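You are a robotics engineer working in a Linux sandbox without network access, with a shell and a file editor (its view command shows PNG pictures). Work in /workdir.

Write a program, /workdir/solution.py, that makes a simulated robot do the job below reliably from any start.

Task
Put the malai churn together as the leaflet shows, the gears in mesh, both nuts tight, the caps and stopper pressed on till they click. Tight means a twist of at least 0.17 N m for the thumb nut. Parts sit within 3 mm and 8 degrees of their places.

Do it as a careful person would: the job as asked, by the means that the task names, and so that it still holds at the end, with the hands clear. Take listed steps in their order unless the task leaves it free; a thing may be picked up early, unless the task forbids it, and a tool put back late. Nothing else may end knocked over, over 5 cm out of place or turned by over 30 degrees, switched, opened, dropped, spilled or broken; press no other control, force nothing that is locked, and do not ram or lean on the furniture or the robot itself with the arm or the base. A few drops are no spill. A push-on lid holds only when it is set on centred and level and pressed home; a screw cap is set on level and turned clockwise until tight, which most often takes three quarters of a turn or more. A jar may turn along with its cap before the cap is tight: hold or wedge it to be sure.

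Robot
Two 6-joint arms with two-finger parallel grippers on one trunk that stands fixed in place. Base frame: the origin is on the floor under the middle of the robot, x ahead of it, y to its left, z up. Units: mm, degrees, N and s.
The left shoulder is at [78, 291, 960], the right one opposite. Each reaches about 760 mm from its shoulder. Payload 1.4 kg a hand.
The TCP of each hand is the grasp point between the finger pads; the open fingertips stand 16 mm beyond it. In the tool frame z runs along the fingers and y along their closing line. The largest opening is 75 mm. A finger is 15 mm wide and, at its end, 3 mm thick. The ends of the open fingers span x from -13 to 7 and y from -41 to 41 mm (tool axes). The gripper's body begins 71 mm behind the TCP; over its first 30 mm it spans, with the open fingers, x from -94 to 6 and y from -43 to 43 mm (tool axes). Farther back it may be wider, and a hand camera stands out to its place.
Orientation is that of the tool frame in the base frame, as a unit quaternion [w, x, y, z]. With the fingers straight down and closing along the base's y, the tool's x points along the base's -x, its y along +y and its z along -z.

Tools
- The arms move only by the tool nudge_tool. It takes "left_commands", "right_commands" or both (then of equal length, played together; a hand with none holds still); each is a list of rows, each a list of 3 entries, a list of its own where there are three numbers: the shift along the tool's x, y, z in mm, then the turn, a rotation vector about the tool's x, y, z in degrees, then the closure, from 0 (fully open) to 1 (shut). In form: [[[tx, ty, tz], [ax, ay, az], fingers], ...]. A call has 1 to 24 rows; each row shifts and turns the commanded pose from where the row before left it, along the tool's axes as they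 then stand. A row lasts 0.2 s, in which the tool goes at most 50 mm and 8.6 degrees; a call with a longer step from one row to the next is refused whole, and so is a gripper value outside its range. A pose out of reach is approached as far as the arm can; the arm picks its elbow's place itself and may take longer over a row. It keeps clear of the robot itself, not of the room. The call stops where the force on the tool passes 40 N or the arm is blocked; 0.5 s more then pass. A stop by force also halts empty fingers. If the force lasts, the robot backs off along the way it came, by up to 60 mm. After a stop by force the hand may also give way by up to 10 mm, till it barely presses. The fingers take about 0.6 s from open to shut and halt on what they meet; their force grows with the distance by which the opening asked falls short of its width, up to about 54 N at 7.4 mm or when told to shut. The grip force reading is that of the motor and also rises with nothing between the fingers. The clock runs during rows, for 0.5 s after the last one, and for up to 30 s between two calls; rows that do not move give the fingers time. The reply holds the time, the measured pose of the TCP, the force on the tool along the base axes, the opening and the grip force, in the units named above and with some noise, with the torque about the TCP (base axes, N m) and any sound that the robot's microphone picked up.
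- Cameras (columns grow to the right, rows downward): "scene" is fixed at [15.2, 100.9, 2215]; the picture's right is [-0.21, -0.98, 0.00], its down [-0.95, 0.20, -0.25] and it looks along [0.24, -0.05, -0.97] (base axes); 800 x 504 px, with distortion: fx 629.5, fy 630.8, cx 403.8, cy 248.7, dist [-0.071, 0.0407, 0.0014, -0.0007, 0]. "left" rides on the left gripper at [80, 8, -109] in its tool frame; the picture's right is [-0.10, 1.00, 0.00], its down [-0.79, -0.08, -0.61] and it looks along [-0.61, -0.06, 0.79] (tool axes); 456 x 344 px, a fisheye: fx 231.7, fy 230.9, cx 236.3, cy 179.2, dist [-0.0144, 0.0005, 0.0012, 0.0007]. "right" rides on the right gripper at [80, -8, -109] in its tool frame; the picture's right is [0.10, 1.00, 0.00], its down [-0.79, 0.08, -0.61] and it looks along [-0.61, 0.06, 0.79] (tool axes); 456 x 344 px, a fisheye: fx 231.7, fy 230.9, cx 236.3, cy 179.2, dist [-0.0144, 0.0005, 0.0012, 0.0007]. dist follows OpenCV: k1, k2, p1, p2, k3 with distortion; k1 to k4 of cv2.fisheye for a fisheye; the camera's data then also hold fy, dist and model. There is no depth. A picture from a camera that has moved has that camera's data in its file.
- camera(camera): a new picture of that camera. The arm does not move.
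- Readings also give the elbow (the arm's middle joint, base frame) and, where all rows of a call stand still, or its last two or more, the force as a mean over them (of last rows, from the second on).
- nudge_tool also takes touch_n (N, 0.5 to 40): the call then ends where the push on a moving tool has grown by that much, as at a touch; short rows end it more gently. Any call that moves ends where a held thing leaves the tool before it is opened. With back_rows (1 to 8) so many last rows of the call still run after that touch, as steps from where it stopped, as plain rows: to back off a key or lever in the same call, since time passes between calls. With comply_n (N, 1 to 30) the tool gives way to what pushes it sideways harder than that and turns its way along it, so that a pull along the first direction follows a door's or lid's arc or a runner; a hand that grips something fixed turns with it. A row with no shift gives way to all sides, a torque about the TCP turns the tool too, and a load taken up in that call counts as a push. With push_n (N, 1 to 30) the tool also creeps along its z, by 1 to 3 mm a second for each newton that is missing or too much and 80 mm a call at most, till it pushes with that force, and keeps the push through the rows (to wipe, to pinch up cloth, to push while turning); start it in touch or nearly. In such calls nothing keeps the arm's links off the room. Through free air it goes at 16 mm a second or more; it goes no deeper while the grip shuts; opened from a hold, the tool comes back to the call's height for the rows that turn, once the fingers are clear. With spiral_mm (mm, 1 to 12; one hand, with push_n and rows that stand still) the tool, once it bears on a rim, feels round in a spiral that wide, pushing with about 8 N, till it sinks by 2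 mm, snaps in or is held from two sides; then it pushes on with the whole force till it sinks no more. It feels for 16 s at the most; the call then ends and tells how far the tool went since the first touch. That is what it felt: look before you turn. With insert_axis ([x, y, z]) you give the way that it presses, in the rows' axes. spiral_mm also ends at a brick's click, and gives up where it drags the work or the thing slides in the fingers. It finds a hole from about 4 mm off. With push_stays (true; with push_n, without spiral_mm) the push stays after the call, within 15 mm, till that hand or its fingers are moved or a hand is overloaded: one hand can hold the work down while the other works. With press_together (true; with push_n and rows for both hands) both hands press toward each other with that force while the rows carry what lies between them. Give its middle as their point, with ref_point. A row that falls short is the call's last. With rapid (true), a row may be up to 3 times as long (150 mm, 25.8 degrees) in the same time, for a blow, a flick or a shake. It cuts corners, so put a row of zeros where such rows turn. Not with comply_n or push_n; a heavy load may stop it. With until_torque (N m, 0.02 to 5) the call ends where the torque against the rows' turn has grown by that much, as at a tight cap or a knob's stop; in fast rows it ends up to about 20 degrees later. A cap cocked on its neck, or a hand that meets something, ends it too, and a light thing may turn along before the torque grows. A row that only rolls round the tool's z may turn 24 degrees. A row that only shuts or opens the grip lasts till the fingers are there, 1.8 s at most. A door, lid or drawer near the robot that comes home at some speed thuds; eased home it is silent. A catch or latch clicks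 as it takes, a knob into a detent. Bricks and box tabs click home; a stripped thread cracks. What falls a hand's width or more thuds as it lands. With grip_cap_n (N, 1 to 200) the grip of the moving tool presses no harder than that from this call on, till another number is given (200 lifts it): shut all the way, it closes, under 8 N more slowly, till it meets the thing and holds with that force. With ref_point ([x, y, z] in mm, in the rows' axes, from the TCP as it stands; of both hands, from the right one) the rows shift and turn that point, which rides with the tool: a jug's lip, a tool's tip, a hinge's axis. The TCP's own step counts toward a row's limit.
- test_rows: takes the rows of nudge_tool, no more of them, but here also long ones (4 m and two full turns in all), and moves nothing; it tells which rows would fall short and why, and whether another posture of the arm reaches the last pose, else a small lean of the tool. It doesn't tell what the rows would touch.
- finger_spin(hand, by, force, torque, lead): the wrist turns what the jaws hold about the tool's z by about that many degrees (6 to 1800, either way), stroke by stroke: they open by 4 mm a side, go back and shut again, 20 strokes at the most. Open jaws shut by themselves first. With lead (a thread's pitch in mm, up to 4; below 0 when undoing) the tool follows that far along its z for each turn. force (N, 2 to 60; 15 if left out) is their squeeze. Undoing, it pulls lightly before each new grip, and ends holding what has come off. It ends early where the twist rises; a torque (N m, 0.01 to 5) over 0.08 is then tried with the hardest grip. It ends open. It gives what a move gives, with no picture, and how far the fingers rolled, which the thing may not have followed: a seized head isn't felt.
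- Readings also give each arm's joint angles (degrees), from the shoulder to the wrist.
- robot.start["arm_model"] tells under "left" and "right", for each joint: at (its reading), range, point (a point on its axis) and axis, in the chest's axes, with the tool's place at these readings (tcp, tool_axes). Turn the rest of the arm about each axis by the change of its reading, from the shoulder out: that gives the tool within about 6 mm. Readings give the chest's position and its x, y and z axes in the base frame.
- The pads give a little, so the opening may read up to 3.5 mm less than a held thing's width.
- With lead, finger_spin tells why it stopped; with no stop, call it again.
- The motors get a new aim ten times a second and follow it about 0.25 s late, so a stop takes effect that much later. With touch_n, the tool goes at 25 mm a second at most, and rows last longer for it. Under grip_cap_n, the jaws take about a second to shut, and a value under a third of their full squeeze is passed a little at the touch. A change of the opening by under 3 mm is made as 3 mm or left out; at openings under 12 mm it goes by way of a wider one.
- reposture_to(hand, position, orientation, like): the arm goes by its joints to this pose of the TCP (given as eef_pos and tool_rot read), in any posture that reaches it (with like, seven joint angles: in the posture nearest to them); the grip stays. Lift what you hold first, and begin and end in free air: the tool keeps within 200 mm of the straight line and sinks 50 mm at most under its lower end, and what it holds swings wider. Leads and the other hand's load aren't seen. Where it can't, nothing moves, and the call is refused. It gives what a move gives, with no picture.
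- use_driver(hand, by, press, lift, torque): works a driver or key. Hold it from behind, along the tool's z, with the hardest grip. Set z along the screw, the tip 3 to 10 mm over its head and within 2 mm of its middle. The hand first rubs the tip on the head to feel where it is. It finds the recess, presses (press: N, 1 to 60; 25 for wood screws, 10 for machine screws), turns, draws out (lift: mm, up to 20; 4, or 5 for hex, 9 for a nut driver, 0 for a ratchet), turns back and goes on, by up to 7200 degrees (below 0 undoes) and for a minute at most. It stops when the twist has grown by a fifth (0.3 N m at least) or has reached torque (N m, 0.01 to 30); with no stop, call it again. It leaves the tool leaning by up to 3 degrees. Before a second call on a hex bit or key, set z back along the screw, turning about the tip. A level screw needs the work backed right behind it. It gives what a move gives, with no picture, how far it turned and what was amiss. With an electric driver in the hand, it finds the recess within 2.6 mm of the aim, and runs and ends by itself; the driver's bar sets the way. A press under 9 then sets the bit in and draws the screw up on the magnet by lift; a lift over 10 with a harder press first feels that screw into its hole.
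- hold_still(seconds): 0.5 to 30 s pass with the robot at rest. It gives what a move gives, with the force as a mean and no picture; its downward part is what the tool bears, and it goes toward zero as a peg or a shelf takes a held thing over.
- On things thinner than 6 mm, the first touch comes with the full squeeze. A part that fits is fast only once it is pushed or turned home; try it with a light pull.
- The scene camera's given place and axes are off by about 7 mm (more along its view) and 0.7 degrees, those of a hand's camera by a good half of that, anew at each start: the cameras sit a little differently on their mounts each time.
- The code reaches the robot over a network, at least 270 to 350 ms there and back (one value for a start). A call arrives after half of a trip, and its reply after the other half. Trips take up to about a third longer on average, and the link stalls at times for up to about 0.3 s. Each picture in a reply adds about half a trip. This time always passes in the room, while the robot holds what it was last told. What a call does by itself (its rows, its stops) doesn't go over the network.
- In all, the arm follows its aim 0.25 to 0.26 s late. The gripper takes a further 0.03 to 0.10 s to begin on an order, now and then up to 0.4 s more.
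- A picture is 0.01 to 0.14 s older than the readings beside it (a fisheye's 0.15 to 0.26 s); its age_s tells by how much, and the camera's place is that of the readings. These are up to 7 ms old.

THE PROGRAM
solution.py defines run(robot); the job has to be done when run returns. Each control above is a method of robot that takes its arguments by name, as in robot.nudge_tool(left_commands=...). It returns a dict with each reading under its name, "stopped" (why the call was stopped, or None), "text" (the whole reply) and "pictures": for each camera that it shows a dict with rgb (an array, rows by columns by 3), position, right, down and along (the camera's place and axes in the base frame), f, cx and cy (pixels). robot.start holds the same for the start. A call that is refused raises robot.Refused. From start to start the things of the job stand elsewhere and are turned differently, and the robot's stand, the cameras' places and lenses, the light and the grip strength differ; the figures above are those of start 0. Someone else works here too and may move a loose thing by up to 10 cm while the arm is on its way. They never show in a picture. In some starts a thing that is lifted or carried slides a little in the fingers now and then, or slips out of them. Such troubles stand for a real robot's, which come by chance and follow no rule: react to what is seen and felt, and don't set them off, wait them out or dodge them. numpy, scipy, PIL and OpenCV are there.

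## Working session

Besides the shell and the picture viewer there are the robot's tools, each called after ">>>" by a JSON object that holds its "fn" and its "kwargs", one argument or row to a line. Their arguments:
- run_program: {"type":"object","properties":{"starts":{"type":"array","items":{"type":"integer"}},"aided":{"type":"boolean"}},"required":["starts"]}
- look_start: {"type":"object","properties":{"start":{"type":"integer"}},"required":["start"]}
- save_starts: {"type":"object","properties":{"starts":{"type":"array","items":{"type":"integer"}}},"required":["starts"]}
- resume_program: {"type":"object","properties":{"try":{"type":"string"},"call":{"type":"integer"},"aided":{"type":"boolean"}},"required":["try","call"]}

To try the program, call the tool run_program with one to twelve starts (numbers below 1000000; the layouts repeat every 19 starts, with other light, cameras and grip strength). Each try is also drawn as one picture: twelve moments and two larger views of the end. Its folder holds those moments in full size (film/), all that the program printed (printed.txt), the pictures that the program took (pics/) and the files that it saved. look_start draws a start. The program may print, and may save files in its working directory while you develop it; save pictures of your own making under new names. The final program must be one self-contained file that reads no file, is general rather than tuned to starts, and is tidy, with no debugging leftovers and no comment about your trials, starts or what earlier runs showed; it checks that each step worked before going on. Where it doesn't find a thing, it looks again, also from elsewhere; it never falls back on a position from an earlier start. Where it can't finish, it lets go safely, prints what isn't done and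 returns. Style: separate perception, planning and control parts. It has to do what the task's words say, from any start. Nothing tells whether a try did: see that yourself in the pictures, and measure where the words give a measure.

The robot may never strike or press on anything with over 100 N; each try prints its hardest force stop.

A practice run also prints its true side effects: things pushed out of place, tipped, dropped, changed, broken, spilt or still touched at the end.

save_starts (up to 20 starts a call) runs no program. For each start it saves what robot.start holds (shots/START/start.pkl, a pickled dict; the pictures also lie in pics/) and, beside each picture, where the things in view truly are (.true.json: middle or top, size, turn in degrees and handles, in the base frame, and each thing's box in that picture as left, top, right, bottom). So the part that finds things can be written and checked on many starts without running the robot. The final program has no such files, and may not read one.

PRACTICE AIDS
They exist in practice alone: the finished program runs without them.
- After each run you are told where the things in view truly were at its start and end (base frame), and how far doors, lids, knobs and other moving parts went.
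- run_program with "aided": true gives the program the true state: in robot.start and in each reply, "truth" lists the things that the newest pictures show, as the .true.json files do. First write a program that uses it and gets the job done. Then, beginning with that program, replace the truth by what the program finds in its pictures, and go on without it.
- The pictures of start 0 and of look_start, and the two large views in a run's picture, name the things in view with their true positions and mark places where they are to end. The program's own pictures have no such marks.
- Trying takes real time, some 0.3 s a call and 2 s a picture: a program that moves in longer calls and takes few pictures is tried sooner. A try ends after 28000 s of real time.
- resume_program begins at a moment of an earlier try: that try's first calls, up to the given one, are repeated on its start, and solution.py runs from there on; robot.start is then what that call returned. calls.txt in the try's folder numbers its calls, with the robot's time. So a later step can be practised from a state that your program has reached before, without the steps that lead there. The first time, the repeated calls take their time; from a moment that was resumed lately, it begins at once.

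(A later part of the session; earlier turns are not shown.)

```bash
cd /workdir; cat src/e_survey.py
```

```text
# ======================================================================================================
# Perception: the table from above
# ======================================================================================================

class Plan:
    """A level grid, seen from above: rows run along x, columns along y."""

    def __init__(self, low, high, cell):
        self.cell = cell
        self.xy = np.stack(np.meshgrid(*(np.arange(a, b, cell) for a, b in zip(low, high)), indexing="ij"), -1)

    def points(self, z):
        return np.dstack([self.xy, np.full(self.xy.shape[:2], z)])

    def mosaic(self, views, z, image_of):
        """The median of the views' images laid out on the level z, and where any of them is valid and not NaN."""
        layers = [np.full(self.xy.shape[:2], np.inf)]
        for view in views:
            uv = view.project(self.points(z))
            layers.append(np.where(view.shows(uv), sample(image_of(view), uv), np.inf))
        layers = np.sort(layers, axis=0)
        count = np.isfinite(layers).sum(0)
        middle = np.take_along_axis(layers, np.array([(count - 1) // 2, count // 2]), 0).mean(0)
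        return np.where(count > 0, middle, 0).astype(np.float32), count > 0

    def kernel(self, outline, yaw, half):
        """A mask, half cells to each side, of an outline turned by yaw."""
        corners = np.rint((outline @ rot(EZ * yaw)[:2, :2].T / self.cell + half)[:, ::-1] * 16).astype(np.int32)
        return cv2.fillPoly(np.zeros((2 * half + 1,) * 2, np.uint8), [corners], 1, shift=4).astype(np.float32)

    def contrast(self, image, known, inner, outer, yaw=0.0):
        """For each cell, the image's mean inside the inner outline less its mean between that and the outer one."""
        half = math.ceil(np.linalg.norm(outer, axis=1).max() / self.cell)
        inside, known = self.kernel(inner, yaw, half), known.astype(np.float32)
        total = lambda values, kernel: cv2.filter2D(values, -1, kernel, borderType=cv2.BORDER_CONSTANT)
        mean = lambda kernel: total(image * known, kernel) / (total(known, kernel) + 0.1 * kernel.sum())
        return mean(inside) - mean(self.kernel(outer, yaw, half) * (1 - inside))

    def peak(self, score):
        at = np.unravel_index(np.argmax(score), score.shape)
        return float(score[at]), self.xy[at]


TOP = Plan((100, -760), (950, 760), 5.0)


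def find_board(views, side):
    """How clearly the wooden board on that side of the robot (1 left, -1 right) stands out, and the board."""
    wood, known = TOP.mosaic(views, BOARD_TOP, woodness)
    shapes, here = (rectangle(-140, 140, -125, 125), rectangle(-165, 165, -150, 150)), side * TOP.xy[..., 1] > 60
    score, xy, yaw = strongest((*TOP.peak(TOP.contrast(wood, known, *shapes, yaw) * here), yaw) for yaw in range(-40, 41, 4))
    return score, Body("board", BOARD, upright([*xy, TABLE], yaw))


def table_colour(views, boards):
    """The colour of the bare table, sampled behind the boards and between them; it serves as the camera's white."""
    a, b = (board.T[:3, 3] for board in boards)
    P = [(a + b) / 2 + [x, y, 0] for x in range(-140, 141, 20) for y in range(-120, 121, 20) if math.hypot(x, y) > 90]
    P = np.array([p for p in P if min(board.distance(p[None])[0] for board in boards) > 20])
    seen = [sample(view.light, view.project(P)[:, None])[view.shows(view.project(P)), 0] for view in views]
    seen = np.vstack(seen)
    return np.median(seen / seen.sum(1, keepdims=True), axis=0) * np.median(seen.sum(1))


def find_table_edges(views, boards):
    """The x of the table's front edge and the y of its right edge, where the wall is."""
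    bare, known = TOP.mosaic(views, TABLE, lambda view: view.tint("table"))
    x, y = TOP.xy[:, 0, 0], TOP.xy[0, :, 1]
    middle, right = np.mean([board.T[:2, 3] for board in boards], axis=0), boards[1].T[1, 3] - 140

    def onset(profile, places, allowed):
        rise = np.convolve(profile, np.r_[np.ones(8), -np.ones(8)], "same")
        return float(places[np.argmax(np.where(allowed, rise, -np.inf))])

    across, along = (y > right - 60) & (y < middle[1] + 300), np.abs(x - middle[0]) < 140
    front = onset(bare[:, across].mean(1), x, x < middle[0] - 100)
    return front, onset(bare[along].sum(0) / (known[along].sum(0) + 1), y, y < right)


def find_leaflet(views, boards):
    """How clearly the foot of the leaflet stands out behind the boards, and the leaflet."""
    pale, known = TOP.mosaic(views, TABLE + 3, lambda view: view.tint("paper"))
    shapes = rectangle(0, 40, -210, 210), rectangle(-35, 40, -230, 230)
    behind = TOP.xy[..., 0] > min(board.T[0, 3] for board in boards)
    score, xy, yaw = strongest((*TOP.peak(TOP.contrast(pale, known, *shapes, yaw) * behind), yaw) for yaw in range(-30, 31, 2))
    return score, Body("leaflet", LEAFLET, upright([*xy, TABLE], yaw))


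def find_pot(views, low, high):
    """The pot, sought by its rim between two corners, with the share of its edges that the views bear out."""
    plan = Plan(low, high, 2.0)
    steep, known = plan.mosaic(views, TABLE + RIM, steepness)
    _, xy = plan.peak(plan.contrast(steep, known, circle(60.5), circle(70)) * 60.5 ** 2
                      - plan.contrast(steep, known, circle(52.5), circle(70)) * 52.5 ** 2)
    views = nearest(views, [*xy, TABLE + RIM], 5)
    pot = Body("pot", SOLIDS["pot"], upright([*xy, TABLE]))
    fit(pot, views, information([5, 5, 0.3, 0.2, 0.2, 0.01]), reaches=(6, 4, 3))
    _, pot = strongest((support(turned, views, reach=3), turned) for turned in (pot.turned(yaw) for yaw in range(0, 180, 3)))
    return fit(pot, views, information([3, 3, 0.3, 0.2, 0.2, 3]), reaches=(3, 3, 2, 2)), pot


def find_spindle(views, boards):
    """The spindle and its holder near a corner of a board, with the share of their edges that the views bear out."""
    found = []
    for board, x, y in itertools.product(boards, (-HOLDER[0], HOLDER[0]), (-HOLDER[1], HOLDER[1])):
        holder, spindle = (Body(name, SOLIDS[name], board.T @ upright([x, y, 10])) for name in ("holder", "spindle"))
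        score = fit(spindle, nearest(views, spindle.middle, 5), information([2, 2, 0.2, 0.2, 0.2, 0.1]), [holder, spindle],
                    riders=[holder])
        found.append((score, spindle, holder))
    return strongest(found)


def nearest(views, point, count, reach=math.inf):
    """The nearest views that show a point and what is round it."""
    around = np.asarray(point) + 12 * np.array([0 * EX, EX, -EX, EY, -EY])
    distance = lambda view: np.linalg.norm(view.T[:3, 3] - point)
    return sorted((v for v in views if distance(v) < reach and v.shows(v.project(around)).all()), key=distance)[:count]


# ======================================================================================================
# Perception: telling the parts and how they lie
# ======================================================================================================

FLAT = information([4, 4, 0.3, 0.3, 0.3, 15])  # the weights of guesses for a part that stands, and for any other
LOOSE = information([4, 4, 1.5, 10, 10, 15])


def blanked(image, view, bodies):
    """The image with NaN where the bodies are."""
    mask = np.zeros(image.shape, np.uint8)
    for body in bodies:
        X = apply(inv(view.T) @ body.T, body.solid.points[::3])
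        if X[:, 2].min() > 0:
            fill_hull(mask, view.pixels(X), 1)
    return np.where(cv2.dilate(mask, np.ones((3, 3), np.uint8)), np.float32("nan"), image)


def sightings(views, world, name=None):
    """Places where the views show something new that is like the named part, or like anything; the clearest first."""
    plan, patch, scores = Plan((60, -700), (850, 700), 2.5), KINDS[name].patch if name else 12, []
    images = {view: blanked(view.tint(KINDS[name].colour) if name else steepness(view), view, world.parts) for view in views}
    for level in (BOARD_TOP + 5, TABLE + 5):
        image, known = plan.mosaic(views, level, images.get)
        scores.append(plan.contrast(image, known, circle(patch), circle(1.3 * patch + 14)) * known)
    off_board = world.board_distance(plan.points(TABLE + 5))
    shade = ramp(level_distance(plan.xy, world.named("pot")[0].middle), 85, 70)
    score = np.where(off_board < 0, scores[0], np.maximum(*scores)) * world.on_table(plan.xy)
    score *= (1 - 0.5 * ramp(off_board, 50, 150)) * (1 - 0.6 * shade)
    for _ in range(8):
        clarity, xy = plan.peak(score)
        if clarity > 0.08:
            yield np.array([*xy, BOARD_TOP + 5])
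        score[level_distance(plan.xy, xy) < patch + 9] = 0


def centred(spot, views, name):
    """The middle of the part's coloured patch at a spot."""
    kind, reach = KINDS[name], SOLIDS[name].radius
    plan = Plan(spot[:2] - 1.6 * reach, spot[:2] + 1.6 * reach, max(1.0, reach / 20))
    tint, _ = plan.mosaic(views, spot[2], lambda view: view.tint(kind.colour))
    xy = spot[:2]
    for _ in range(4):
        weights = tint * (np.linalg.norm(plan.xy - xy, axis=2) < 1.1 * reach)
        xy = (np.tensordot(weights, plan.xy, 2) + xy) / (weights.sum() + 1)
    return np.array([*xy, spot[2]])


def ways_to_lie(name, spot, world):
    """Poses in which the part may rest at a spot, each with whether it stands flat."""
    kind, solid = KINDS[name], SOLIDS[name]
    faces = [rot(EZ * yaw) @ rot(EX * flip) for yaw in kind.yaws for flip in (0, 180)[:1 if kind.two_faced else 2]]
    turns = [(R, True) for R in faces]
    turns += [(rot(EZ * yaw) @ R, False) for R in kind.sides for yaw in range(0, 180 if kind.two_faced else 360, 20)]
    for outward in world.ledges(spot, solid.radius):
        turns += [(rot(np.cross(EZ, outward) * angle) @ R, False) for R in faces for angle in kind.leans]
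    for R, flat in turns:
        body = Body(name, solid, pose(spot - R @ kind.centre, R))
        world.set_down(body)
        yield body, flat and world.bears(body)


def likeness(body, views, others):
    """How well the body's silhouette covers its colour in the views (0 to 1)."""
    both, either, into = 0.0, 1.0, inv(body.T)
    steps = np.linspace(-1, 1, 27)
    disc = np.array([(a, b) for a in steps for b in steps if a * a + b * b <= 1])
    for view in views:
        eye = view.T[:3, 3]
        distance = np.linalg.norm(body.middle - eye)
        uv = view.project(body.middle) + disc * (body.solid.radius + 4) * view.focal / distance
        uv = uv[view.shows(uv)]
        if len(uv):
            ends = eye + view.rays(uv) * (distance + body.solid.radius)
            covered = body.solid.hides(apply(into, ends), apply(into, eye))
            tint = sample(view.tint(KINDS[body.name].colour), uv[:, None])[:, 0]
            for other in others:
                tint[other.solid.hides(apply(inv(other.T), ends), apply(inv(other.T), eye)) & ~covered] = 0
            both, either = both + tint @ covered, either + np.maximum(tint, covered).sum()
    return both / either


def recognise(name, spot, views, world):
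    """The named part as it best fits the views at a spot, and a score for that (0 to 1)."""
    kind, spot = KINDS[name], centred(spot, views, name)
    parts = [part for part in world.parts if part.distance(spot[None])[0] < SOLIDS[name].radius + 20]
    others, guesses = parts + world.boards, []
    for body, flat in ways_to_lie(name, spot, world):
        body.flat = flat
        match = slide(body, views, others, lattice(9, (0,) if flat else (-5, -2.5, 0, 2.5)))
        guesses.append((match + 0.3 * likeness(body, views, parts), body))
    guesses = [body for _, body in sorted(guesses, key=lambda guess: -guess[0])]
    fitted = []
    for body in guesses[:6] + [body for body in guesses[6:] if body.flat][:2]:
        borne = fit(body, views, FLAT if body.flat else LOOSE, others, (4, 3, 3, 2, 2))
        fitted.append(((2 * borne + likeness(body, views, parts)) / 3 + 0.03 * body.flat, body))
    score, body = strongest(fitted)
    if kind.twins:
        _, twin = strongest((support(twin, views, others), twin) for twin in map(body.turned, kind.twins))
        body.T = twin.T
        score = (2 * fit(body, views, FLAT if body.flat else LOOSE, others, (2, 2)) + likeness(body, views, parts)) / 3
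    if kind.two_faced and tilt(body.T) > 90:
        body.T = body.T @ pose(EZ * 2 * kind.centre[2], rot(EX * 180))
    return score, body


# ======================================================================================================
# Perception: the part in the hand, and the churn as it grows
# ======================================================================================================

def see_held(view, spread):
    """Fits the part in the hand anew, given how far it is likely to have moved there; it may also have slid."""
    held, tool = view.held, view.tool
    part, pinch = held.body, apply(tool @ held.T, held.grip.pinch)

    def fitted(body, spread, reaches):
        weight = information(spread, tool[:3, :3], body.T[:3, :3] @ held.grip.pinch) + spin_lock(body)
        return fit(body, [view], weight, reaches=reaches, slop=VIEW_SLOP / 10)

    part.T = tool @ held.T
    shifts = np.array([[x, 0, z] for x in np.arange(-5, 5.1) for z in np.arange(-3, 12.1)]) @ tool[:3, :3].T
    swung = [part.at(pose(pinch, rot(tool[:3, 1] * angle)) @ pose(-pinch) @ part.T) for angle in range(-24, 25, 4)]
    _, slid = strongest((slide(body, [view], [], shifts), body) for body in swung)
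    borne, rival = fitted(part, spread, (5, 3, 2, 2)), fitted(slid, [2, 0.3, 2, 0.6, 4, 3], (3, 2, 2))
    before = held.T  #D
    if rival > max(0.3, borne + 0.1):
        log(' SLID', difference(slid.T, part.T))  #D
        part.T = slid.T
    held.T = inv(tool) @ part.T
    log(' held %.2f %.2f' % (borne, rival), difference(held.T, before), 'off grip', difference(held.T, inv(held.grip.T)), truth(part))  #D


def spin_lock(body):
    """A weight that keeps a round part from being turned about its own axis."""
    is_round = body.name in KINDS and KINDS[body.name].round and body.name != "lid"
    return information([1e3, 1e3, 1e3, 1e3, 1e3, 0.1 if is_round else 1e3], body.T[:3, :3])


class Churn:
    """The pot with the parts that are on it so far."""

    def __init__(self, pot):
        self.parts, self.hosts, self.filled, self.views = [pot], {}, {}, []

    def __getitem__(self, name):
        return next((part for part in self.parts if part.name == name), None)

    def add(self, part, place):
        self.parts.append(part)
        self.hosts[part], self.filled[place], self.views = self[place.host], part, []

    def borne_by(self, host):
        return [body for part in self.hosts if self.hosts[part] is host for body in (part, *self.borne_by(part))]

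    def seat(self, place, yaw, above=0.0):
        return self[place.host].T @ upright((*place.xy, place.z + above), yaw)

    def mouth(self, place, k, yaw, above=0.0):
        host, top = place.mouths[k]
        return pose(apply(self[host].T, (*place.xy, top + above)), self.seat(place, yaw)[:3, :3])

    def relocate(self, pot):
        """Moves the whole churn to where the pot has been found anew."""
        old = self["pot"].T
        T = min((pot.T, pot.turned(180).T), key=lambda T: abs(difference(T, old)[5]))
        move(self.parts, T @ inv(old))
        self.views = []

    def hover(self, place, yaw):
        """Where a part waits over its place, clear of the whole churn."""
        top = max(apply(part.T, part.solid.points)[:, 2].max() for part in self.parts)
        return self.mouth(place, 0, yaw, max(28.0, top + 12 - self.mouth(place, 0, yaw)[2, 3]))

    def yaws(self, place):
        """The yaws that suit a place; for the small gear, those at which its teeth fall between the crank's."""
        if place.name != "gear":
            return place.yaws
        crank, spindle = self["crank"].T, self["spindle"].T
        line = heading(spindle[:3, 3] - crank[:3, 3])
        clash = lambda yaw: abs(wrap((heading(crank[:3, 0]) - line) * 26 / 360 + (heading(spindle[:3, 0]) + yaw - line) / 36 - 0.5, 1))
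        return sorted(place.yaws, key=clash)[:2]

    def refit(self, body, views, weight, guess=None, riders=(), reaches=(3, 2, 2)):
        before = body.T
        score = fit(body, views, weight, self.parts, reaches, guess, riders)
        move([part for part in self.borne_by(body) if part not in riders], body.T @ inv(before))
        return score

    def height_error(self, part, view, up_to):
        """How far a part is seen to be above where it is thought to be, and the share of its edges borne out there."""
        twin, others = part.at(part.T), [body for body in self.parts if body is not part]
        slide(twin, [view], others, np.outer(np.arange(-3, up_to), EZ))
        borne = fit(twin, [view], information([0.5, 0.5, 3, 0.5, 0.5, 4]) + spin_lock(part), others, (3, 2, 2))
        return twin.T[2, 3] - part.T[2, 3], borne

    def see(self, view, wide=False):
        """Fits the pot, the lid and the spindle to a new picture. Returns the share borne out."""
        pot, lid, spindle = self["pot"], self["lid"], self["spindle"]
        before, level = pot.T, upright((*pot.T[:2, 3], TABLE), heading(pot.T[:3, 0]))
        borne = self.refit(pot, [view], information([4, 4, 1, 0.3, 0.3, 4]), level, [lid] if lid else [],
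                           (8, 5, 3, 2, 2) if wide else (3, 2, 2))
        if borne < 0.25:
            log(' POT UNSEEN %.2f' % borne)  #D
            move(self.parts, before @ inv(pot.T))
            return borne
        move(self.views, pot.T @ inv(before))
        self.views = self.views[-2:] + [view]
        log(' pot %.2f' % borne, difference(pot.T, before), pot.T[:3, 3])  #D
        if lid:
            score = self.refit(lid, self.views, information([0.4, 0.4, 0.2, 0.1, 0.1, 0.4]))
            log(' lid %.2f' % score, difference(inv(pot.T) @ lid.T, pose()))  #D
        if spindle:
            guess = pose(apply(pot.T, EZ * (SOCKET_TOP - COLLAR)), swing(spindle.T[:3, 2], pot.T[:3, 2]) @ spindle.T[:3, :3])
            score = self.refit(spindle, self.views, information([0.4, 0.4, 0.2, 1, 1, 1.5], None, COLLAR * EZ), guess,
                               reaches=(4, 3, 2, 2))
            log(' spindle %.2f' % score, 'yaw %.1f' % heading((inv(pot.T) @ spindle.T)[:3, 0]), 'top', apply(inv(pot.T) @ spindle.T, EZ * SPINDLE_TOP))  #D
        return borne
```

```bash
cd /workdir; cat src/f_planning.py
```

```text
# ======================================================================================================
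# Planning: free ways and places to look from
# ======================================================================================================

ROOMY = 30.0  # clearances are not told apart beyond this
CRUISE = TABLE + 55  # no loose part reaches higher, wherever it may have got to


def gap_between(a, b):
    return (cdist(a[:, :3], b[:, :3]) - a[:, 3:] - b[:, 3]).min()


class World:
    """Everything that is known to stand on the table or in the robot's way."""

    def __init__(self):
        self.fixtures, self.boards, self.parts = [Body("slab", SLAB, pose())], [], []
        self.front = self.wall = -math.inf

    @property
    def bodies(self):
        return self.fixtures + self.boards + self.parts

    def named(self, name):
        return [part for part in self.parts if part.name == name]

    def swapped(self, part, other):
        """A copy of this world with another body instead of a part."""
        world = copy.copy(self)
        world.parts = [other if body is part else body for body in self.parts]
        return world

    def near(self, body):
        """The other bodies that may hide some of this one."""
        return [b for b in self.boards + self.parts if b is not body and b.distance(body.middle[None])[0] < body.solid.radius + 30]

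    def on_table(self, xy, margin=0.0):
        """Whether these places are on the table, and not behind the leaflet's foot or far from both boards."""
        P = np.concatenate([xy, np.full(xy.shape[:-1] + (1,), TABLE + 5)], -1).reshape(-1, 3)
        near = self.board_distance(P) < 260
        clear = np.min([body.distance(P) for body in self.fixtures], axis=0) > margin
        return (near & clear & (P[:, 0] > self.front + margin) & (P[:, 1] > self.wall + margin)).reshape(xy.shape[:-1])

    def board_distance(self, P):
        return np.min([board.distance(P.reshape(-1, 3)) for board in self.boards], axis=0).reshape(P.shape[:-1])

    def ground(self, P):
        """The height of the table or the board under each point."""
        on = [np.all(np.abs(apply(inv(board.T), P)[:, :2]) < BOARD.high[:2] - 1, axis=1) for board in self.boards]
        return np.where(np.any(on, axis=0), BOARD_TOP, TABLE)

    def set_down(self, body):
        P = apply(body.T, body.solid.points)
        body.T = shifted(body.T, EZ * (self.ground(P) - P[:, 2]).max())

    def bears(self, body):
        """Whether the ground is right under the body's middle, and not only under its rim."""
        return apply(body.T, body.solid.points)[:, 2].min() < self.ground(body.middle[None])[0] + 1

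    def ledges(self, point, reach):
        """The outward directions of the boards' edges that are within reach of a point."""
        for board in self.boards:
            local = apply(inv(board.T), point)
            beyond = np.abs(local[:2]) - BOARD.high[:2]
            for k in (0, 1):
                if abs(beyond[k]) < reach and beyond[1 - k] < reach:
                    yield board.T[:3, k] * np.sign(local[k])

    def ledge_distance(self, P):
        beyond = [(np.abs(apply(inv(board.T), P)[:, :2]) - BOARD.high[:2] + 1).max(1) for board in self.boards]
        return np.abs(beyond).min(0)

    def room(self, P, part):
        """How far each point is from all that stands on the table, the part and the boards apart."""
        return np.min([body.distance(P) for body in self.fixtures + self.parts if body is not part], axis=0)

    def clearance(self, balls, ignore=(), floor=TABLE):
        gap = min(ROOMY, (balls[:, 2] - balls[:, 3]).min() - floor, (balls[:, 1] - balls[:, 3]).min() - self.wall - 10)
        for body in self.bodies:
            if body not in ignore:
                near = np.linalg.norm(balls[:, :3] - body.middle, axis=1) - balls[:, 3] < body.solid.radius + gap
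                if near.any():
                    gap = min(gap, (body.distance(balls[near, :3]) - balls[near, 3]).min())
        return gap


class Planner:
    """Plans for one arm, with the other arm at its resting place."""

    def __init__(self, world, arm, width=None, ignore=()):
        self.world, self.arm, self.kin = world, arm, arm.kin
        self.hand = hand_balls(arm.width if width is None else width)
        self.hand[self.hand[:, 2] < -30, 3] += 3.0
        self.ignore, self.cargo = list(ignore), np.zeros((0, 4))
        if arm.held:
            points = arm.held.body.solid.points
            points = apply(arm.held.T, points[::len(points) // 120 + 1])
            self.cargo = np.c_[points, np.zeros(len(points))]
            self.ignore.append(arm.held.body)
        other = arm.rig.other(arm)
        strangers = other.balls(other.home)
        self.strangers = strangers[(strangers[:, 3] > 6) | (np.arange(len(strangers)) % 4 == 0)]

    def clearance(self, q, laden=True, floor=TABLE):
        T = self.kin.fk(q)
        hand = np.vstack([carried(T, self.hand)] + [carried(T, self.cargo)] * laden)
        upper, fore = self.kin.link_balls(q)
        balls = np.vstack([hand, fore])
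        return min(self.world.clearance(balls, self.ignore, floor), gap_between(balls, self.strangers) - 8.0,
                   gap_between(hand, upper) + 8.0)

    def rate(self, T, away=None, graze=0.0):
        """How well the tool can stand at T and come there from T shifted by away; None if it can't.

        The hand may come nearer to things than usual by graze."""
        away = -30 * T[:3, 2] if away is None else away
        q = self.kin.ik(T)
        if q is None or self.clearance(q, False) < -1.2 - graze:
            return None
        high, near = (self.kin.ik(shifted(T, d)) for d in (away, 5 * unit(away)))
        if high is None or near is None:
            return None
        room = min(self.clearance(near, False), self.clearance(high, False))
        slack = min(np.minimum(p - self.kin.limits[:, 0], self.kin.limits[:, 1] - p).min() for p in (q, high))
        return None if room < 1.0 - graze else min(room, 6.0) + min(slack, 20) / 5 - abs(q[5]) / 40 - max(0, 45 - q[2]) / 10

    def straight(self, A, B, step=15.0):
        """Postures along a straight line of the tool, or None."""
        x = difference(B, A)
        count = math.ceil(max(np.linalg.norm(x[:3]) / step, np.linalg.norm(x[3:]) / 5, 1))
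        leg = [self.kin.ik(nudged(A, x * k / count), 0.0) for k in range(1, count + 1)]
        return None if any(q is None for q in leg) else leg

    def sweep(self, a, b):
        """Postures between two postures."""
        count = math.ceil(max(np.abs(b - a)[:3].max() / 2.5, np.abs(b - a).max() / 7, 1))
        return [a + (b - a) * k / count for k in range(1, count + 1)]

    def raised(self, q, height):
        """A leg from the posture up to a height; it draws the hand in or out where that is out of reach."""
        T = self.kin.fk(q)
        if height < T[2, 3] + 5:
            return []
        inward = unit((self.kin.foot - T[:3, 3]) * [1, 1, 0])
        for pull in (0, 8, 20, -20, 45, -45, 80, -80, 130):
            leg = self.straight(T, shifted(T, inward * pull + EZ * (height - T[2, 3])))
            if leg:
                return leg
        return None

    def route(self, start, goal, margin=15.0, cruise=CRUISE):
        """Legs that bring the arm from posture to posture by the lowest free way, or None."""
        ends = [min(margin, self.clearance(q)) - 2.0 for q in (start, goal)]
        free = lambda leg, gap, floor=TABLE: all(self.clearance(q, floor=floor) >= gap for q in leg[::-1])
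        low = min(self.kin.fk(q)[2, 3] for q in (start, goal))
        for height in low + np.array([0, 25, 50, 80, 110, 140, 180, 230, 290]):
            up, down = self.raised(start, height), self.raised(goal, height)
            if up is None or down is None:
                continue
            across = self.sweep((up or [start])[-1], (down or [goal])[-1])
            short = np.abs(across[-1] - start).max() < 8
            if (free(across, min(ends)) if short else free(across, margin - 2.0, cruise - margin)) \
                    and free(up, ends[0]) and free(down, ends[1]):
                return [leg for leg in (up, across, down[-2::-1] + [goal] if down else []) if leg]
        return None

    def detour(self, start, goal):
        """Legs from posture to posture by way of the arm's resting place, or None."""
        halves = self.route(start, self.arm.home, 8.0), self.route(self.arm.home, goal, 8.0)
        return None if None in halves else halves[0] + halves[1]

    def stroke(self, point):
        """The longest run of postures in which the tool turns clockwise round the plumb line through a point."""
        outward, runs = heading(point - self.kin.foot), [[]]
        for slant in (0, 10, 18):
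            turns = [rot(EZ * (outward + yaw)) @ rot(-EY * slant) @ DOWN for yaw in range(100, -101, -10)]
            postures = [self.kin.ik(pose(point + EZ * slant / 12 - R @ PAD, R), 6.0) for R in turns]
            groups = itertools.groupby(postures, lambda q: q is not None and self.clearance(q, False) > 1)
            runs += [list(run) for free, run in groups if free]
            if max(map(len, runs)) > 10:
                break
        return max(runs, key=len)

    def viewpoint(self, target, size, bearing):
        """A posture from which the camera sees all within size of the target, looking about along the bearing."""
        outward = heading(target - self.kin.foot)
        tall = [body for body in self.world.parts if body.distance(target[None])[0] > 12]
        for distance in (115 + size) * np.array([1, 1.15, 1.35, 1.65, 2.1]):
            above = min(26.0, 40 - math.degrees(size / distance))
            for slope, swerve in ((36, 0), (36, 20), (36, -20), (48, 0), (22, 0), (48, 30), (48, -30), (8, 0)):
                eye = target + rot(EZ * (bearing + swerve)) @ rot(-EY * slope) @ EZ * distance
                if any(body.solid.hides(apply(inv(body.T), target[None]), apply(inv(body.T), eye))[0] for body in tall):
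                    continue
                for rise, turn in itertools.product((above, above - 10), (0, 0.4)):
                    yaw = bearing + swerve + turn * wrap(outward - bearing - swerve)
                    R = rot(EZ * yaw) @ rot(-EY * (slope + rise - 37)) @ DOWN
                    q = self.kin.ik(pose(eye - R @ self.arm.mount[:3, 3], R))
                    if q is not None and self.clearance(q, floor=CRUISE - 18) >= 18:
                        return q
        return None


# ======================================================================================================
# Planning: grips, and places to put things down
# ======================================================================================================

def side_grips(part):
    """The grips from any side that suit how the part lies, each with how far the tool leans for it."""
    R, foot = part.T[:3, :3], apply(part.T, part.solid.points)[:, 2].min()
    for grip in itertools.chain(*(from_any_side(*pinch) for pinch in PINCHES[part.name])):
        closing, along = R[2] @ grip.T[:3, 1:3]
        if abs(closing) < (0.36 if part.name == "paddle" else 0.27) and along < -0.55:
            balls = carried(grip.T, hand_balls(grip.width + 2))
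            if lowest(part.T, balls) > foot - 1.2 and (part.solid.distance(balls[:, :3]) - balls[:, 3]).min() > -1:
                yield grip, math.degrees(math.acos(min(-along, 1)))


def lowest(T, balls):
    return (apply(T, balls[:, :3])[:, 2] - balls[:, 3]).min()


def placings(world, arm, part, churn, place):
    """For each grip with which the arm can reach the part's place: (how well, the grip, the part's yaw there)."""
    grips = UPRIGHT_GRIPS[part.name]
    planner, rated = Planner(world, arm, grips[0].width + 8, [part]), {}
    seats = {yaw: churn.seat(place, yaw, place.drop) for yaw in churn.yaws(place)}
    away = churn.hover(place, 0)[:3, 3] - churn.seat(place, 0, place.drop)[:3, 3]
    for grip, (yaw, seat) in itertools.product(grips, seats.items()):
        key = tuple(np.round((seat @ grip.T)[:3].ravel(), 2))
        if key not in rated:
            rated[key] = planner.rate(seat @ grip.T, away)
        if rated[key] is not None:
            yield rated[key] - grip.cost, grip, yaw


def plan_mount(world, arm, part, churn, place):
    """The best grip and yaw with which the arm can take the part straight to its place, or None."""
    if tilt(part.T) > 4:
        return None
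    planner = Planner(world, arm, UPRIGHT_GRIPS[part.name][0].width + 12, [part])
    pick = functools.lru_cache(None)(lambda grip: planner.rate(part.T @ grip.T))
    return strongest((pick(grip) + rating, grip, yaw) for rating, grip, yaw in placings(world, arm, part, churn, place)
                     if pick(grip) is not None)


def transfers(world, arm, part, options, count, graze=0.0):
    """The first workable ones of some options, each (cost, grip, poses for the part), as (score, grip, pose)."""
    planners = functools.lru_cache(lambda width: Planner(world, arm, width + 12, [part]))
    picks = functools.lru_cache(None)(lambda grip: planners(grip.width).rate(part.T @ grip.T, graze=graze))
    found = []
    for cost, grip, poses in sorted(options, key=lambda option: option[0]):
        if picks(grip) is not None:
            rated = [(planners(grip.width).rate(T @ grip.T), T) for T in poses]
            workable = [(picks(grip) + rating - cost, grip, T) for rating, T in rated if rating is not None]
            found, count = found + workable, count - bool(workable)
            if count == 0:
                break
    return sorted(found, key=lambda option: -option[0])


def free_spots(world, arms, part):
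    """A few places apart from each other where the part can be put down within the arms' easy reach, the best first."""
    xy, radius = Plan((150, -600), (600, 650), 15.0).xy.reshape(-1, 2), part.solid.radius
    P = np.c_[xy, np.zeros(len(xy))][world.on_table(xy, radius + 35)]
    P[:, 2] = world.ground(P)
    room, ledge = world.room(P + 8 * EZ, part) - radius, world.ledge_distance(P) - min(radius, 60)
    stretch = np.max([np.abs(level_distance(P, arm.kin.foot) - 350) for arm in arms], axis=0)
    score = np.minimum(room, 50) + np.minimum(ledge, 30) + 2 * (P[:, 2] - TABLE) - stretch / 4 - (stretch / 40) ** 3
    score[(room < 5) | (ledge < 3)] = -np.inf
    for _ in range(3):
        if np.isfinite(score).any():
            spot = P[np.argmax(score)]
            yield spot
            score[level_distance(P, spot) < 60] = -np.inf


def ways_down(part, grips, spot, tilts):
    """Options for putting the part down at a spot, tilted by one of the tilts so that the tool leans the less."""
    kind = KINDS[part.name]
    for grip, pick_lean in grips:
        flip = rot(EX * 180) if kind.two_faced and grip.T[2, 2] > 0 else np.eye(3)
        along = flip @ grip.T[:3, 2]
        axis = unit(np.cross(along, -EZ)) if abs(along[2]) < 0.999 else flip @ grip.T[:3, 1]
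        for angle in tilts:
            R = rot(axis * angle) @ flip
            T = pose(-R @ kind.centre * [1, 1, 0] - EZ * (part.solid.points @ R[2]).min(), R)
            put_lean = lean(T @ grip.T)
            if put_lean < 64 and lowest(T @ grip.T, hand_balls(grip.width + 4)) > -1:
                cost = grip.cost + (pick_lean / 30) ** 2 + (put_lean / 30) ** 2 + abs(wrap(angle, 90)) / 8
                yield cost, grip, (upright(spot, yaw) @ T for yaw, T in zip(range(0, 360, 20), itertools.repeat(T)))


def plan_restage(world, arm, part, taker, graze=0.0, directly=False):
    """Grips, and poses in which to put the part down, so that it stands ready for the taker or is a step nearer to that."""
    kind, grips, spots = KINDS[part.name], list(side_grips(part)), list(free_spots(world, [arm, taker], part))
    for spot in spots[:1 if directly else None]:
        options = ways_down(part, grips, spot, range(0, kind.rights + 1, 5))
        found = transfers(world, arm, part, options, 1 if directly else 6, graze)
        if found:
            return found
    for spot in spots if kind.sides and not directly else ():
        for option in transfers(world, arm, part, ways_down(part, grips, spot, (80, 90, 100)), 4, graze)[:12]:
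            T = option[2]
            lying = part.at(pose(T[:3, 3], swing(T[:3, 2], unit(T[:3, 2] * [1, 1, 0])) @ T[:3, :3]))
            if plan_restage(world.swapped(part, lying), taker, lying, taker, directly=True):
                return [option]
    return []


def awkwardness(T, arms):
    """By how much the places on a pot at T are too far from the arms, or too near."""
    middles = [level_distance(T[:3, 3], arm.kin.foot) for arm in arms]
    studs = apply(T, [[STUD, 0, 0], [-STUD, 0, 0]])
    reaches = level_distance(studs, arms[1].kin.foot)
    return max(*middles, reaches.max() - 15, 400) - 400 + 290 - min(*middles, reaches.min() + 30, studs[:, 0].min() + 35, 290)


def plan_pot(world, arms, pot):
    """An arm, a grip and a pose that bring the pot within easy reach of both arms, or None if that gains little."""
    xy = Plan((220, -150), (460, 151), 10.0).xy.reshape(-1, 2)
    P = np.c_[xy, np.full(len(xy), TABLE)][world.on_table(xy, 75)]
    P = P[(world.ground(P) == TABLE) & (world.ledge_distance(P) > 70)]
    goals = [(awkwardness(T, arms) + 2 * max(0, 115 - room) + level_distance(p, pot.T[:3, 3]) / 20 + abs(turn) / 8, T)
             for p, room in zip(P, world.room(P + 15 * EZ, pot)) if room > 75
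             for turn in (0, 25, -25, 50, -50, 75, -75) for T in [upright(p, heading(pot.T[:3, 0]) + turn)]]
    goals = sorted((goal for goal in goals if goal[0] < awkwardness(pot.T, arms) - 35), key=lambda goal: goal[0])[:80:4]
    options = [(cost / 5 + (pick_lean / 15) ** 2, grip, [T]) for grip, pick_lean in side_grips(pot) for cost, T in goals]
    plans = [(score, arm, grip, T) for arm in arms for score, grip, T in transfers(world, arm, pot, options, 12)[:1]]
    return strongest(plans)
```

```bash
cd /workdir; cat src/g_control.py
```

```text
# ======================================================================================================
# Control
# ======================================================================================================

class Trouble(Exception):
    """A step did not go as planned; the job looks again and tries anew."""


class Halted(Trouble):
    """A move ended early."""


class Friction:
    """Learns by how many degrees each joint's aim must lead it to make it move, up or down, under a given load."""

    USUAL = np.array([[0.43, 0, 0, 0], [0.34, 0.15, -0.03, 0], [0.86, 0.04, 0.02, -0.28], [1.1, 0.27, -0.08, 0],
                      [0.99, 0.38, -0.19, 0], [0.9, 0, 0, 0]])

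    def __init__(self):
        self.terms = self.USUAL.copy()
        self.doubt = np.tile(np.diag(np.array([0.12, 0.015, 0.015, 0.1]) ** 2), (6, 1, 1))

    @staticmethod
    def features(way, load):
        return np.c_[way, way * np.abs(load), load, np.ones(6)]

    def lead(self, way, load):
        """The way is 1 or -1 for a joint that is to move, and 0 for one that is to rest without strain."""
        return (self.terms * self.features(way, load)).sum(1)

    def learn(self, way, load, lead):
        misses = np.clip(lead - self.lead(way, load), -0.5, 0.5)
        for j, f in enumerate(self.features(way, load)):
            if way[j]:
                self.doubt[j, 3, 3] += 0.02 ** 2
                gain = self.doubt[j] @ f / (f @ self.doubt[j] @ f + 0.17 ** 2)
                self.terms[j] += gain * misses[j]
                self.doubt[j] -= np.outer(gain, f @ self.doubt[j])


def row_count(A, B, shift=45.0, turn=8.0):
    x = difference(B, A)
    return max(np.linalg.norm(x[:3]) / shift, np.linalg.norm(x[3:]) / turn)


class Arm:
    """One arm: its joints as read (q), its joints as last told (aim), and ways to move it in spite of friction."""

    STIFFNESS = np.radians([80.0, 80.0, 80.0, 4.7, 4.7, 4.4])  # N m a degree
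    WINDUP = np.array([0.18, 0.07, 0.04, 0.13, 0.17, 0.08])  # how far a moving link trails its motor

    def __init__(self, rig, hand, start):
        self.rig, self.hand = rig, hand
        self.kin = Kinematics(start["arm_model"][hand], np.round(start["chest position"], -1))
        self.friction = Friction()
        self.read(start)
        self.aim, self.closure = self.reading.copy(), 0.0
        self.q, self.way = self.reading.copy(), np.zeros(6)
        self.held, self.burden, self.white = None, 0.0, None
        self.home = self.station(260, 335, 1000, 10, 0)
        self.breakaway = np.array([1.7, 1.7, 1.2])
        self.mount = inv(self.kin.nominal(self.reading)) @ camera_pose(start["pictures"][hand])

    # --- readings ---

    def read(self, reply):
        """Takes the joint angles, made finer by the tool's pose, which is given with more digits."""
        q = np.array(reply[self.hand + "_joint angles"])[REAL_JOINTS]
        T = pose(reply[self.hand + "_eef_pos"], Rotation.from_quat(np.roll(reply[self.hand + "_tool_rot"], -1)).as_matrix())
        weights = 1 / np.array([0.06, 0.06, 0.06, 0.05, 0.05, 0.05])
        A = np.vstack([self.kin.jacobian(q) * weights[:, None], np.eye(6) / 0.035])
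        misfit = np.concatenate([difference(T, self.kin.nominal(q)) * weights, np.zeros(6)])
        self.reading = q + np.linalg.lstsq(A, misfit, rcond=None)[0]
        self.width = reply[self.hand + "_width"]
        self.force = np.array(reply.get(self.hand + "_mean force", reply[self.hand + "_ft_force"]))
        self.twist = reply[self.hand + "_wrist_torque"][2]

    def settle_reading(self):
        """The motors run ahead of the links by their backlash and wind-up."""
        strain = self.aim - self.reading
        self.q = self.reading - np.array([0, 0.06, 0.04, 0.12, 0.16, 0.1]) * strain
        self.q[0] -= 0.18 * math.tanh(strain[0] / 0.12)

    @property
    def T(self):
        return self.kin.fk(self.q)

    def balls(self, q):
        return np.vstack([carried(self.kin.fk(q), hand_balls(self.width)), *self.kin.link_balls(q)])

    def station(self, x, y, z, yaw, outward):
        """The posture for a pose of the tool on the arm's own side of the robot."""
        side = 1 if self.hand == "left" else -1
        return self.kin.ik(pose([x, side * y, z], rot(EZ * side * yaw) @ rot(-EY * outward) @ DOWN))

    def strain_for(self, q, force, point=(0, 0, 0)):
        """How far the aim must lead the joints for a point of the tool to exert a force."""
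        return np.degrees(self.kin.jacobian(q, point)[:3].T @ force) / 1000 / self.STIFFNESS

    def lead(self, q, way):
        lead = self.friction.lead(way, self.kin.gravity(q))
        return lead + self.strain_for(q, EZ * self.burden, self.held.T[:3, 3]) if self.burden else lead

    # --- moves ---

    def send(self, aims, **options):
        """Plays the aims, one a row."""
        rows, ends, last = [], [], self.aim
        for aim in aims:
            count = max(1, math.ceil(row_count(self.kin.nominal(last), self.kin.nominal(aim), 48.0, 8.3)))
            ends += [last + (aim - last) * k / count for k in range(1, count + 1)]
            last = aim
        poses = [self.kin.nominal(q) for q in [self.aim] + ends]
        for A, B in zip(poses, poses[1:]):
            step = inv(A) @ B
            rows.append([step[:3, 3].tolist(), rotvec(step[:3, :3]).tolist(), self.closure])
        for k in range(0, len(rows), 24):
            self.aim = ends[k:k + 24][-1]
            reply = self.rig.call("nudge_tool", **{self.hand + "_commands": rows[k:k + 24]}, **options)
            if reply["stopped"] or "out of reach" in reply["text"]:
                self.regain()
                raise Halted(f"the {self.hand} arm fell short: {reply['stopped'] or 'out of reach'}")

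    def regain(self):
        """After a call that ended early the aim is not known; this sets it anew."""
        self.aim, T = self.reading.copy(), self.kin.nominal(self.reading)
        orientation = np.roll(Rotation.from_matrix(T[:3, :3]).as_quat(), 1)
        try:
            self.rig.call("reposture_to", hand=self.hand, position=T[:3, 3].tolist(), orientation=orientation.tolist(),
                          like=np.insert(self.aim, 2, 0).tolist())
        except self.rig.robot.Refused as refusal:
            log('REFUSED', refusal)  #D
            self.settle_reading()

    def follow(self, *legs, pace=1.0, free=True, **options):
        """Moves along each leg (a list of postures), easing in and out; pace is a share of the top speed."""
        aims, way, last = [], np.zeros(6), self.q
        for leg in legs:
            leg = np.array([last, *leg])
            poses = [self.kin.nominal(q) for q in leg]
            marks = np.cumsum([0] + [row_count(A, B, 40 * pace, 7.2 * pace) + 1e-6 for A, B in zip(poses, poses[1:])])
            count = math.ceil(marks[-1] + min(4.0, 1.5 + 2 * math.sqrt(marks[-1])))
            speeds = np.minimum(np.minimum(np.arange(1, count + 1) / 2, (np.arange(count, 0, -1) / 4) ** 1.5), 1)
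            stops = np.cumsum(speeds) / speeds.sum() * marks[-1]
            if aims and len(aims) + count > 22:
                self.send(aims, **options)
                aims = []
            for q in np.array([np.interp(stops, marks, column) for column in leg.T]).T:
                way = np.clip(way + 10 * (q - last), -1, 1)
                aims.append(q + self.lead(q, way) + self.WINDUP * way)
                last = q
        self.way = way
        self.send(aims + aims[-1:], **options)
        if free and not self.held:
            moved = np.abs(leg[-1] - leg[len(leg) // 2 - 1]) > 1.5
            self.friction.learn(way * (np.abs(way) == 1) * moved, self.kin.gravity(last), self.aim - self.reading)

    def resting_aim(self):
        """An aim under which no joint creeps: the wrist slack, the other joints half strained."""
        return self.reading + self.lead(self.q, self.way * [0.55, 0.15, 0.0, 0, 0, 0])

    def relax(self):
        self.send([self.resting_aim()])

    def trim(self, point, goal, turn=None, within=0.35):
        """Taps the wrist till a point of the tool is plumb over the goal and the tool has turned by turn degrees."""
        start = self.T
        for _ in range(7):
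            T = self.T
            left = 0.0 if turn is None else turn - difference(T, start)[5]
            miss = (goal - apply(T, point))[:2]
            if np.linalg.norm(miss) < within and abs(left) < 0.4:
                return True
            J = self.kin.jacobian(self.q, point)[[0, 1, 5], 3:]
            steps = np.linalg.solve(J, [*miss, left])
            way = np.sign(steps) * (np.abs(steps) * np.maximum(np.linalg.norm(J[:2], axis=0), 0.5) > 0.5 * within)
            rest, before = self.resting_aim(), self.q
            tap = way * (self.breakaway + np.minimum(np.abs(steps), 1.5) / 0.45)
            self.send([rest + [0, 0, 0, *tap], rest + [0, 0, 0, *(way * np.abs(steps) / 2)]])
            done = (self.q - before)[3:]
            log('   trim', miss, steps, done, (self.q - before)[:3], self.breakaway)  #D
            self.breakaway += np.clip(way * (steps - done), -0.3, 0.3) * (np.abs(steps) < 0.8)
        return False

    def drift(self, point):
        """How a point of the tool goes for each millimetre of a dip."""
        way = self.kin.jacobian(self.q, point)[:3, 1]
        return way / -way[2]

    def dip(self, depth, point=(0, 0, 0)):
        """Lowers the tool by the shoulder alone, which keeps what has been trimmed. Returns how far it sank."""
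        height = apply(self.T, point)[2]
        self.way[1] = 1.0
        rest, aim = self.resting_aim(), self.resting_aim()
        aim[1] = self.reading[1] + self.lead(self.q, self.way)[1] - depth / self.kin.jacobian(self.q, point)[2, 1]
        count = 2 + math.ceil(depth / 3)
        self.send([rest + (aim - rest) * (1 - (1 - k / count) ** 1.6) for k in range(1, count + 1)])
        return height - apply(self.T, point)[2]

    def press(self, force):
        """Presses down with a force that grows slowly, and eases off again."""
        rest = self.reading + self.lead(self.q, np.zeros(6))
        pressing = self.reading + self.lead(self.q, np.array([0, 1, 1, 0, 0, 0])) + self.strain_for(self.q, -EZ * force)
        self.send([rest + (pressing - rest) * min(k / 8, 1) for k in range(1, 10)])
        log('   press', force, self.force, self.T[:3, 3], '%.1f' % lean(self.T), self.width)  #D
        self.way = np.zeros(6)
        aim, rest = self.aim, self.resting_aim()
        self.send([aim + (rest - aim) * k / 4 for k in range(1, 5)])

    def wiggle(self, point, radius, twist):
        """Stirs a point of the tool round by the wrist and twists the tool to and fro, while the arm bears down."""
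        J, rest = self.kin.jacobian(self.q, point)[[0, 1, 5], 3:], self.aim
        aims = []
        for a in np.radians(np.arange(0, 630, 45)):
            steps = np.linalg.solve(J, [radius * math.cos(a), radius * math.sin(a), twist * math.sin(a * 4 / 7)])
            aims.append(rest + [0, 0, 0, *(steps + 1.1 * np.tanh(steps / 0.15))])
        self.send(aims + [rest])

    def wring(self, point, twist):
        """Turns the tool clockwise about a point of it, harder and harder, till that twist is felt or it has turned far.

        Returns the twist felt, and how far it turned."""
        start, felt = self.T @ pose(point), [0.0]
        for strain in np.repeat([0.1, 0.15, 0.2, 0.25, 0.3, 0.35, 0.4], 2):
            turned = -difference(self.T, start)[5]
            q = self.kin.ik(nudged(start, np.array([0, 0, 0, 0, 0, -turned - 1])) @ pose(-point), 0.0)
            if q is None or turned > 30 or np.mean(felt[-2:]) >= twist:
                break
            way = np.clip(5 * (q - self.q), -1, 1) * [1, 0.5, 0.5, 0, 0, 0] + [0, 0, 0, 0, 0, 1]
            aim = np.append(q[:5], self.reading[5] + strain / self.STIFFNESS[5]) + self.lead(q, way)
            self.send([(aim + self.aim) / 2, aim, aim, aim])
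            felt.append(self.twist)
            log('   wring %.2f turned %.1f felt %.2f' % (strain, turned, self.twist), self.width, apply(self.T, point) - start[:3, 3])  #D
        return np.convolve(felt, [0.5, 0.5]).max(), -difference(self.T, start)[5]

    def open_to(self, width):
        self.closure = float(np.clip(1 - width / OPEN, 0, 1))
        self.send([self.aim])

    def shut(self, force=200):
        self.closure = 1.0
        self.send([self.aim], grip_cap_n=force)

    def grips(self, width):
        """Whether the fingers are shut on something that wide."""
        return self.closure == 1.0 and width - min(4.5, 0.5 * width) < self.width < width + 2.5

    def look(self):
        picture, other = self.rig.call("camera", camera=self.hand)["pictures"][self.hand], self.rig.other(self)
        return View(picture, self, other.balls(other.q))


class Rig:
    """The robot: both arms, kept up to date from each reply."""

    def __init__(self, robot):
        self.robot, self.clicks = robot, 0
        self.arms = [Arm(self, hand, robot.start) for hand in HANDS]

    def other(self, arm):
        return self.arms[1 - self.arms.index(arm)]

    def call(self, name, **arguments):
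        reply = getattr(self.robot, name)(**arguments)
        self.clicks += any(sound in str(reply.get("heard")) for sound in ("snap", "click"))
        if name != "camera":
            if "heard" in reply["text"] or reply["stopped"]: log('   !!', reply["stopped"], reply.get("heard"))  #D
            for arm in self.arms:
                arm.read(reply)
                arm.settle_reading()
        return reply


class Mover:
    """Moves the arms along free ways; only one of them is away from its resting place at a time."""

    def __init__(self, rig, world):
        self.rig, self.world = rig, world

    def travel(self, arm, q, **options):
        if q is None:
            raise Trouble(f"that is out of the {arm.hand} arm's reach")
        if q is not arm.home:
            self.park(self.rig.other(arm))
        planner = Planner(self.world, arm)
        legs = planner.route(arm.q, q, **options) or planner.detour(arm.q, q)
        if legs is None:
            raise Trouble(f"there is no free way for the {arm.hand} arm")
        arm.follow(*legs)

    def travel_to(self, arm, T, **options):
        self.travel(arm, arm.kin.ik(T, 0.0), **options)

    def park(self, arm):
        if np.abs(arm.q - arm.home).max() > 4:
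            self.travel(arm, arm.home)

    def glide(self, arm, T, pace=0.5, free=True):
        leg = Planner(self.world, arm).straight(arm.T, T)
        if leg is None:
            raise Trouble(f"the {arm.hand} arm cannot go straight on")
        arm.follow(leg, pace=pace, free=free)

    def rise(self, arm, by):
        leg = Planner(self.world, arm).raised(arm.q, arm.T[2, 3] + by)
        if leg:
            arm.follow(leg, pace=0.5, free=False)

    def lower(self, arm, T):
        """Goes down to T in stages, so that the force stays low if the part sticks."""
        for _ in range(8):
            above = arm.T[2, 3] - T[2, 3]
            self.glide(arm, shifted(T, EZ * max(0.0, above - 24)), 0.3, False)
            sank = above - (arm.T[2, 3] - T[2, 3])
            log(' lower %.1f %.1f' % (above, sank), arm.force)  #D
            if above <= 24 or sank < 12:
                break
```

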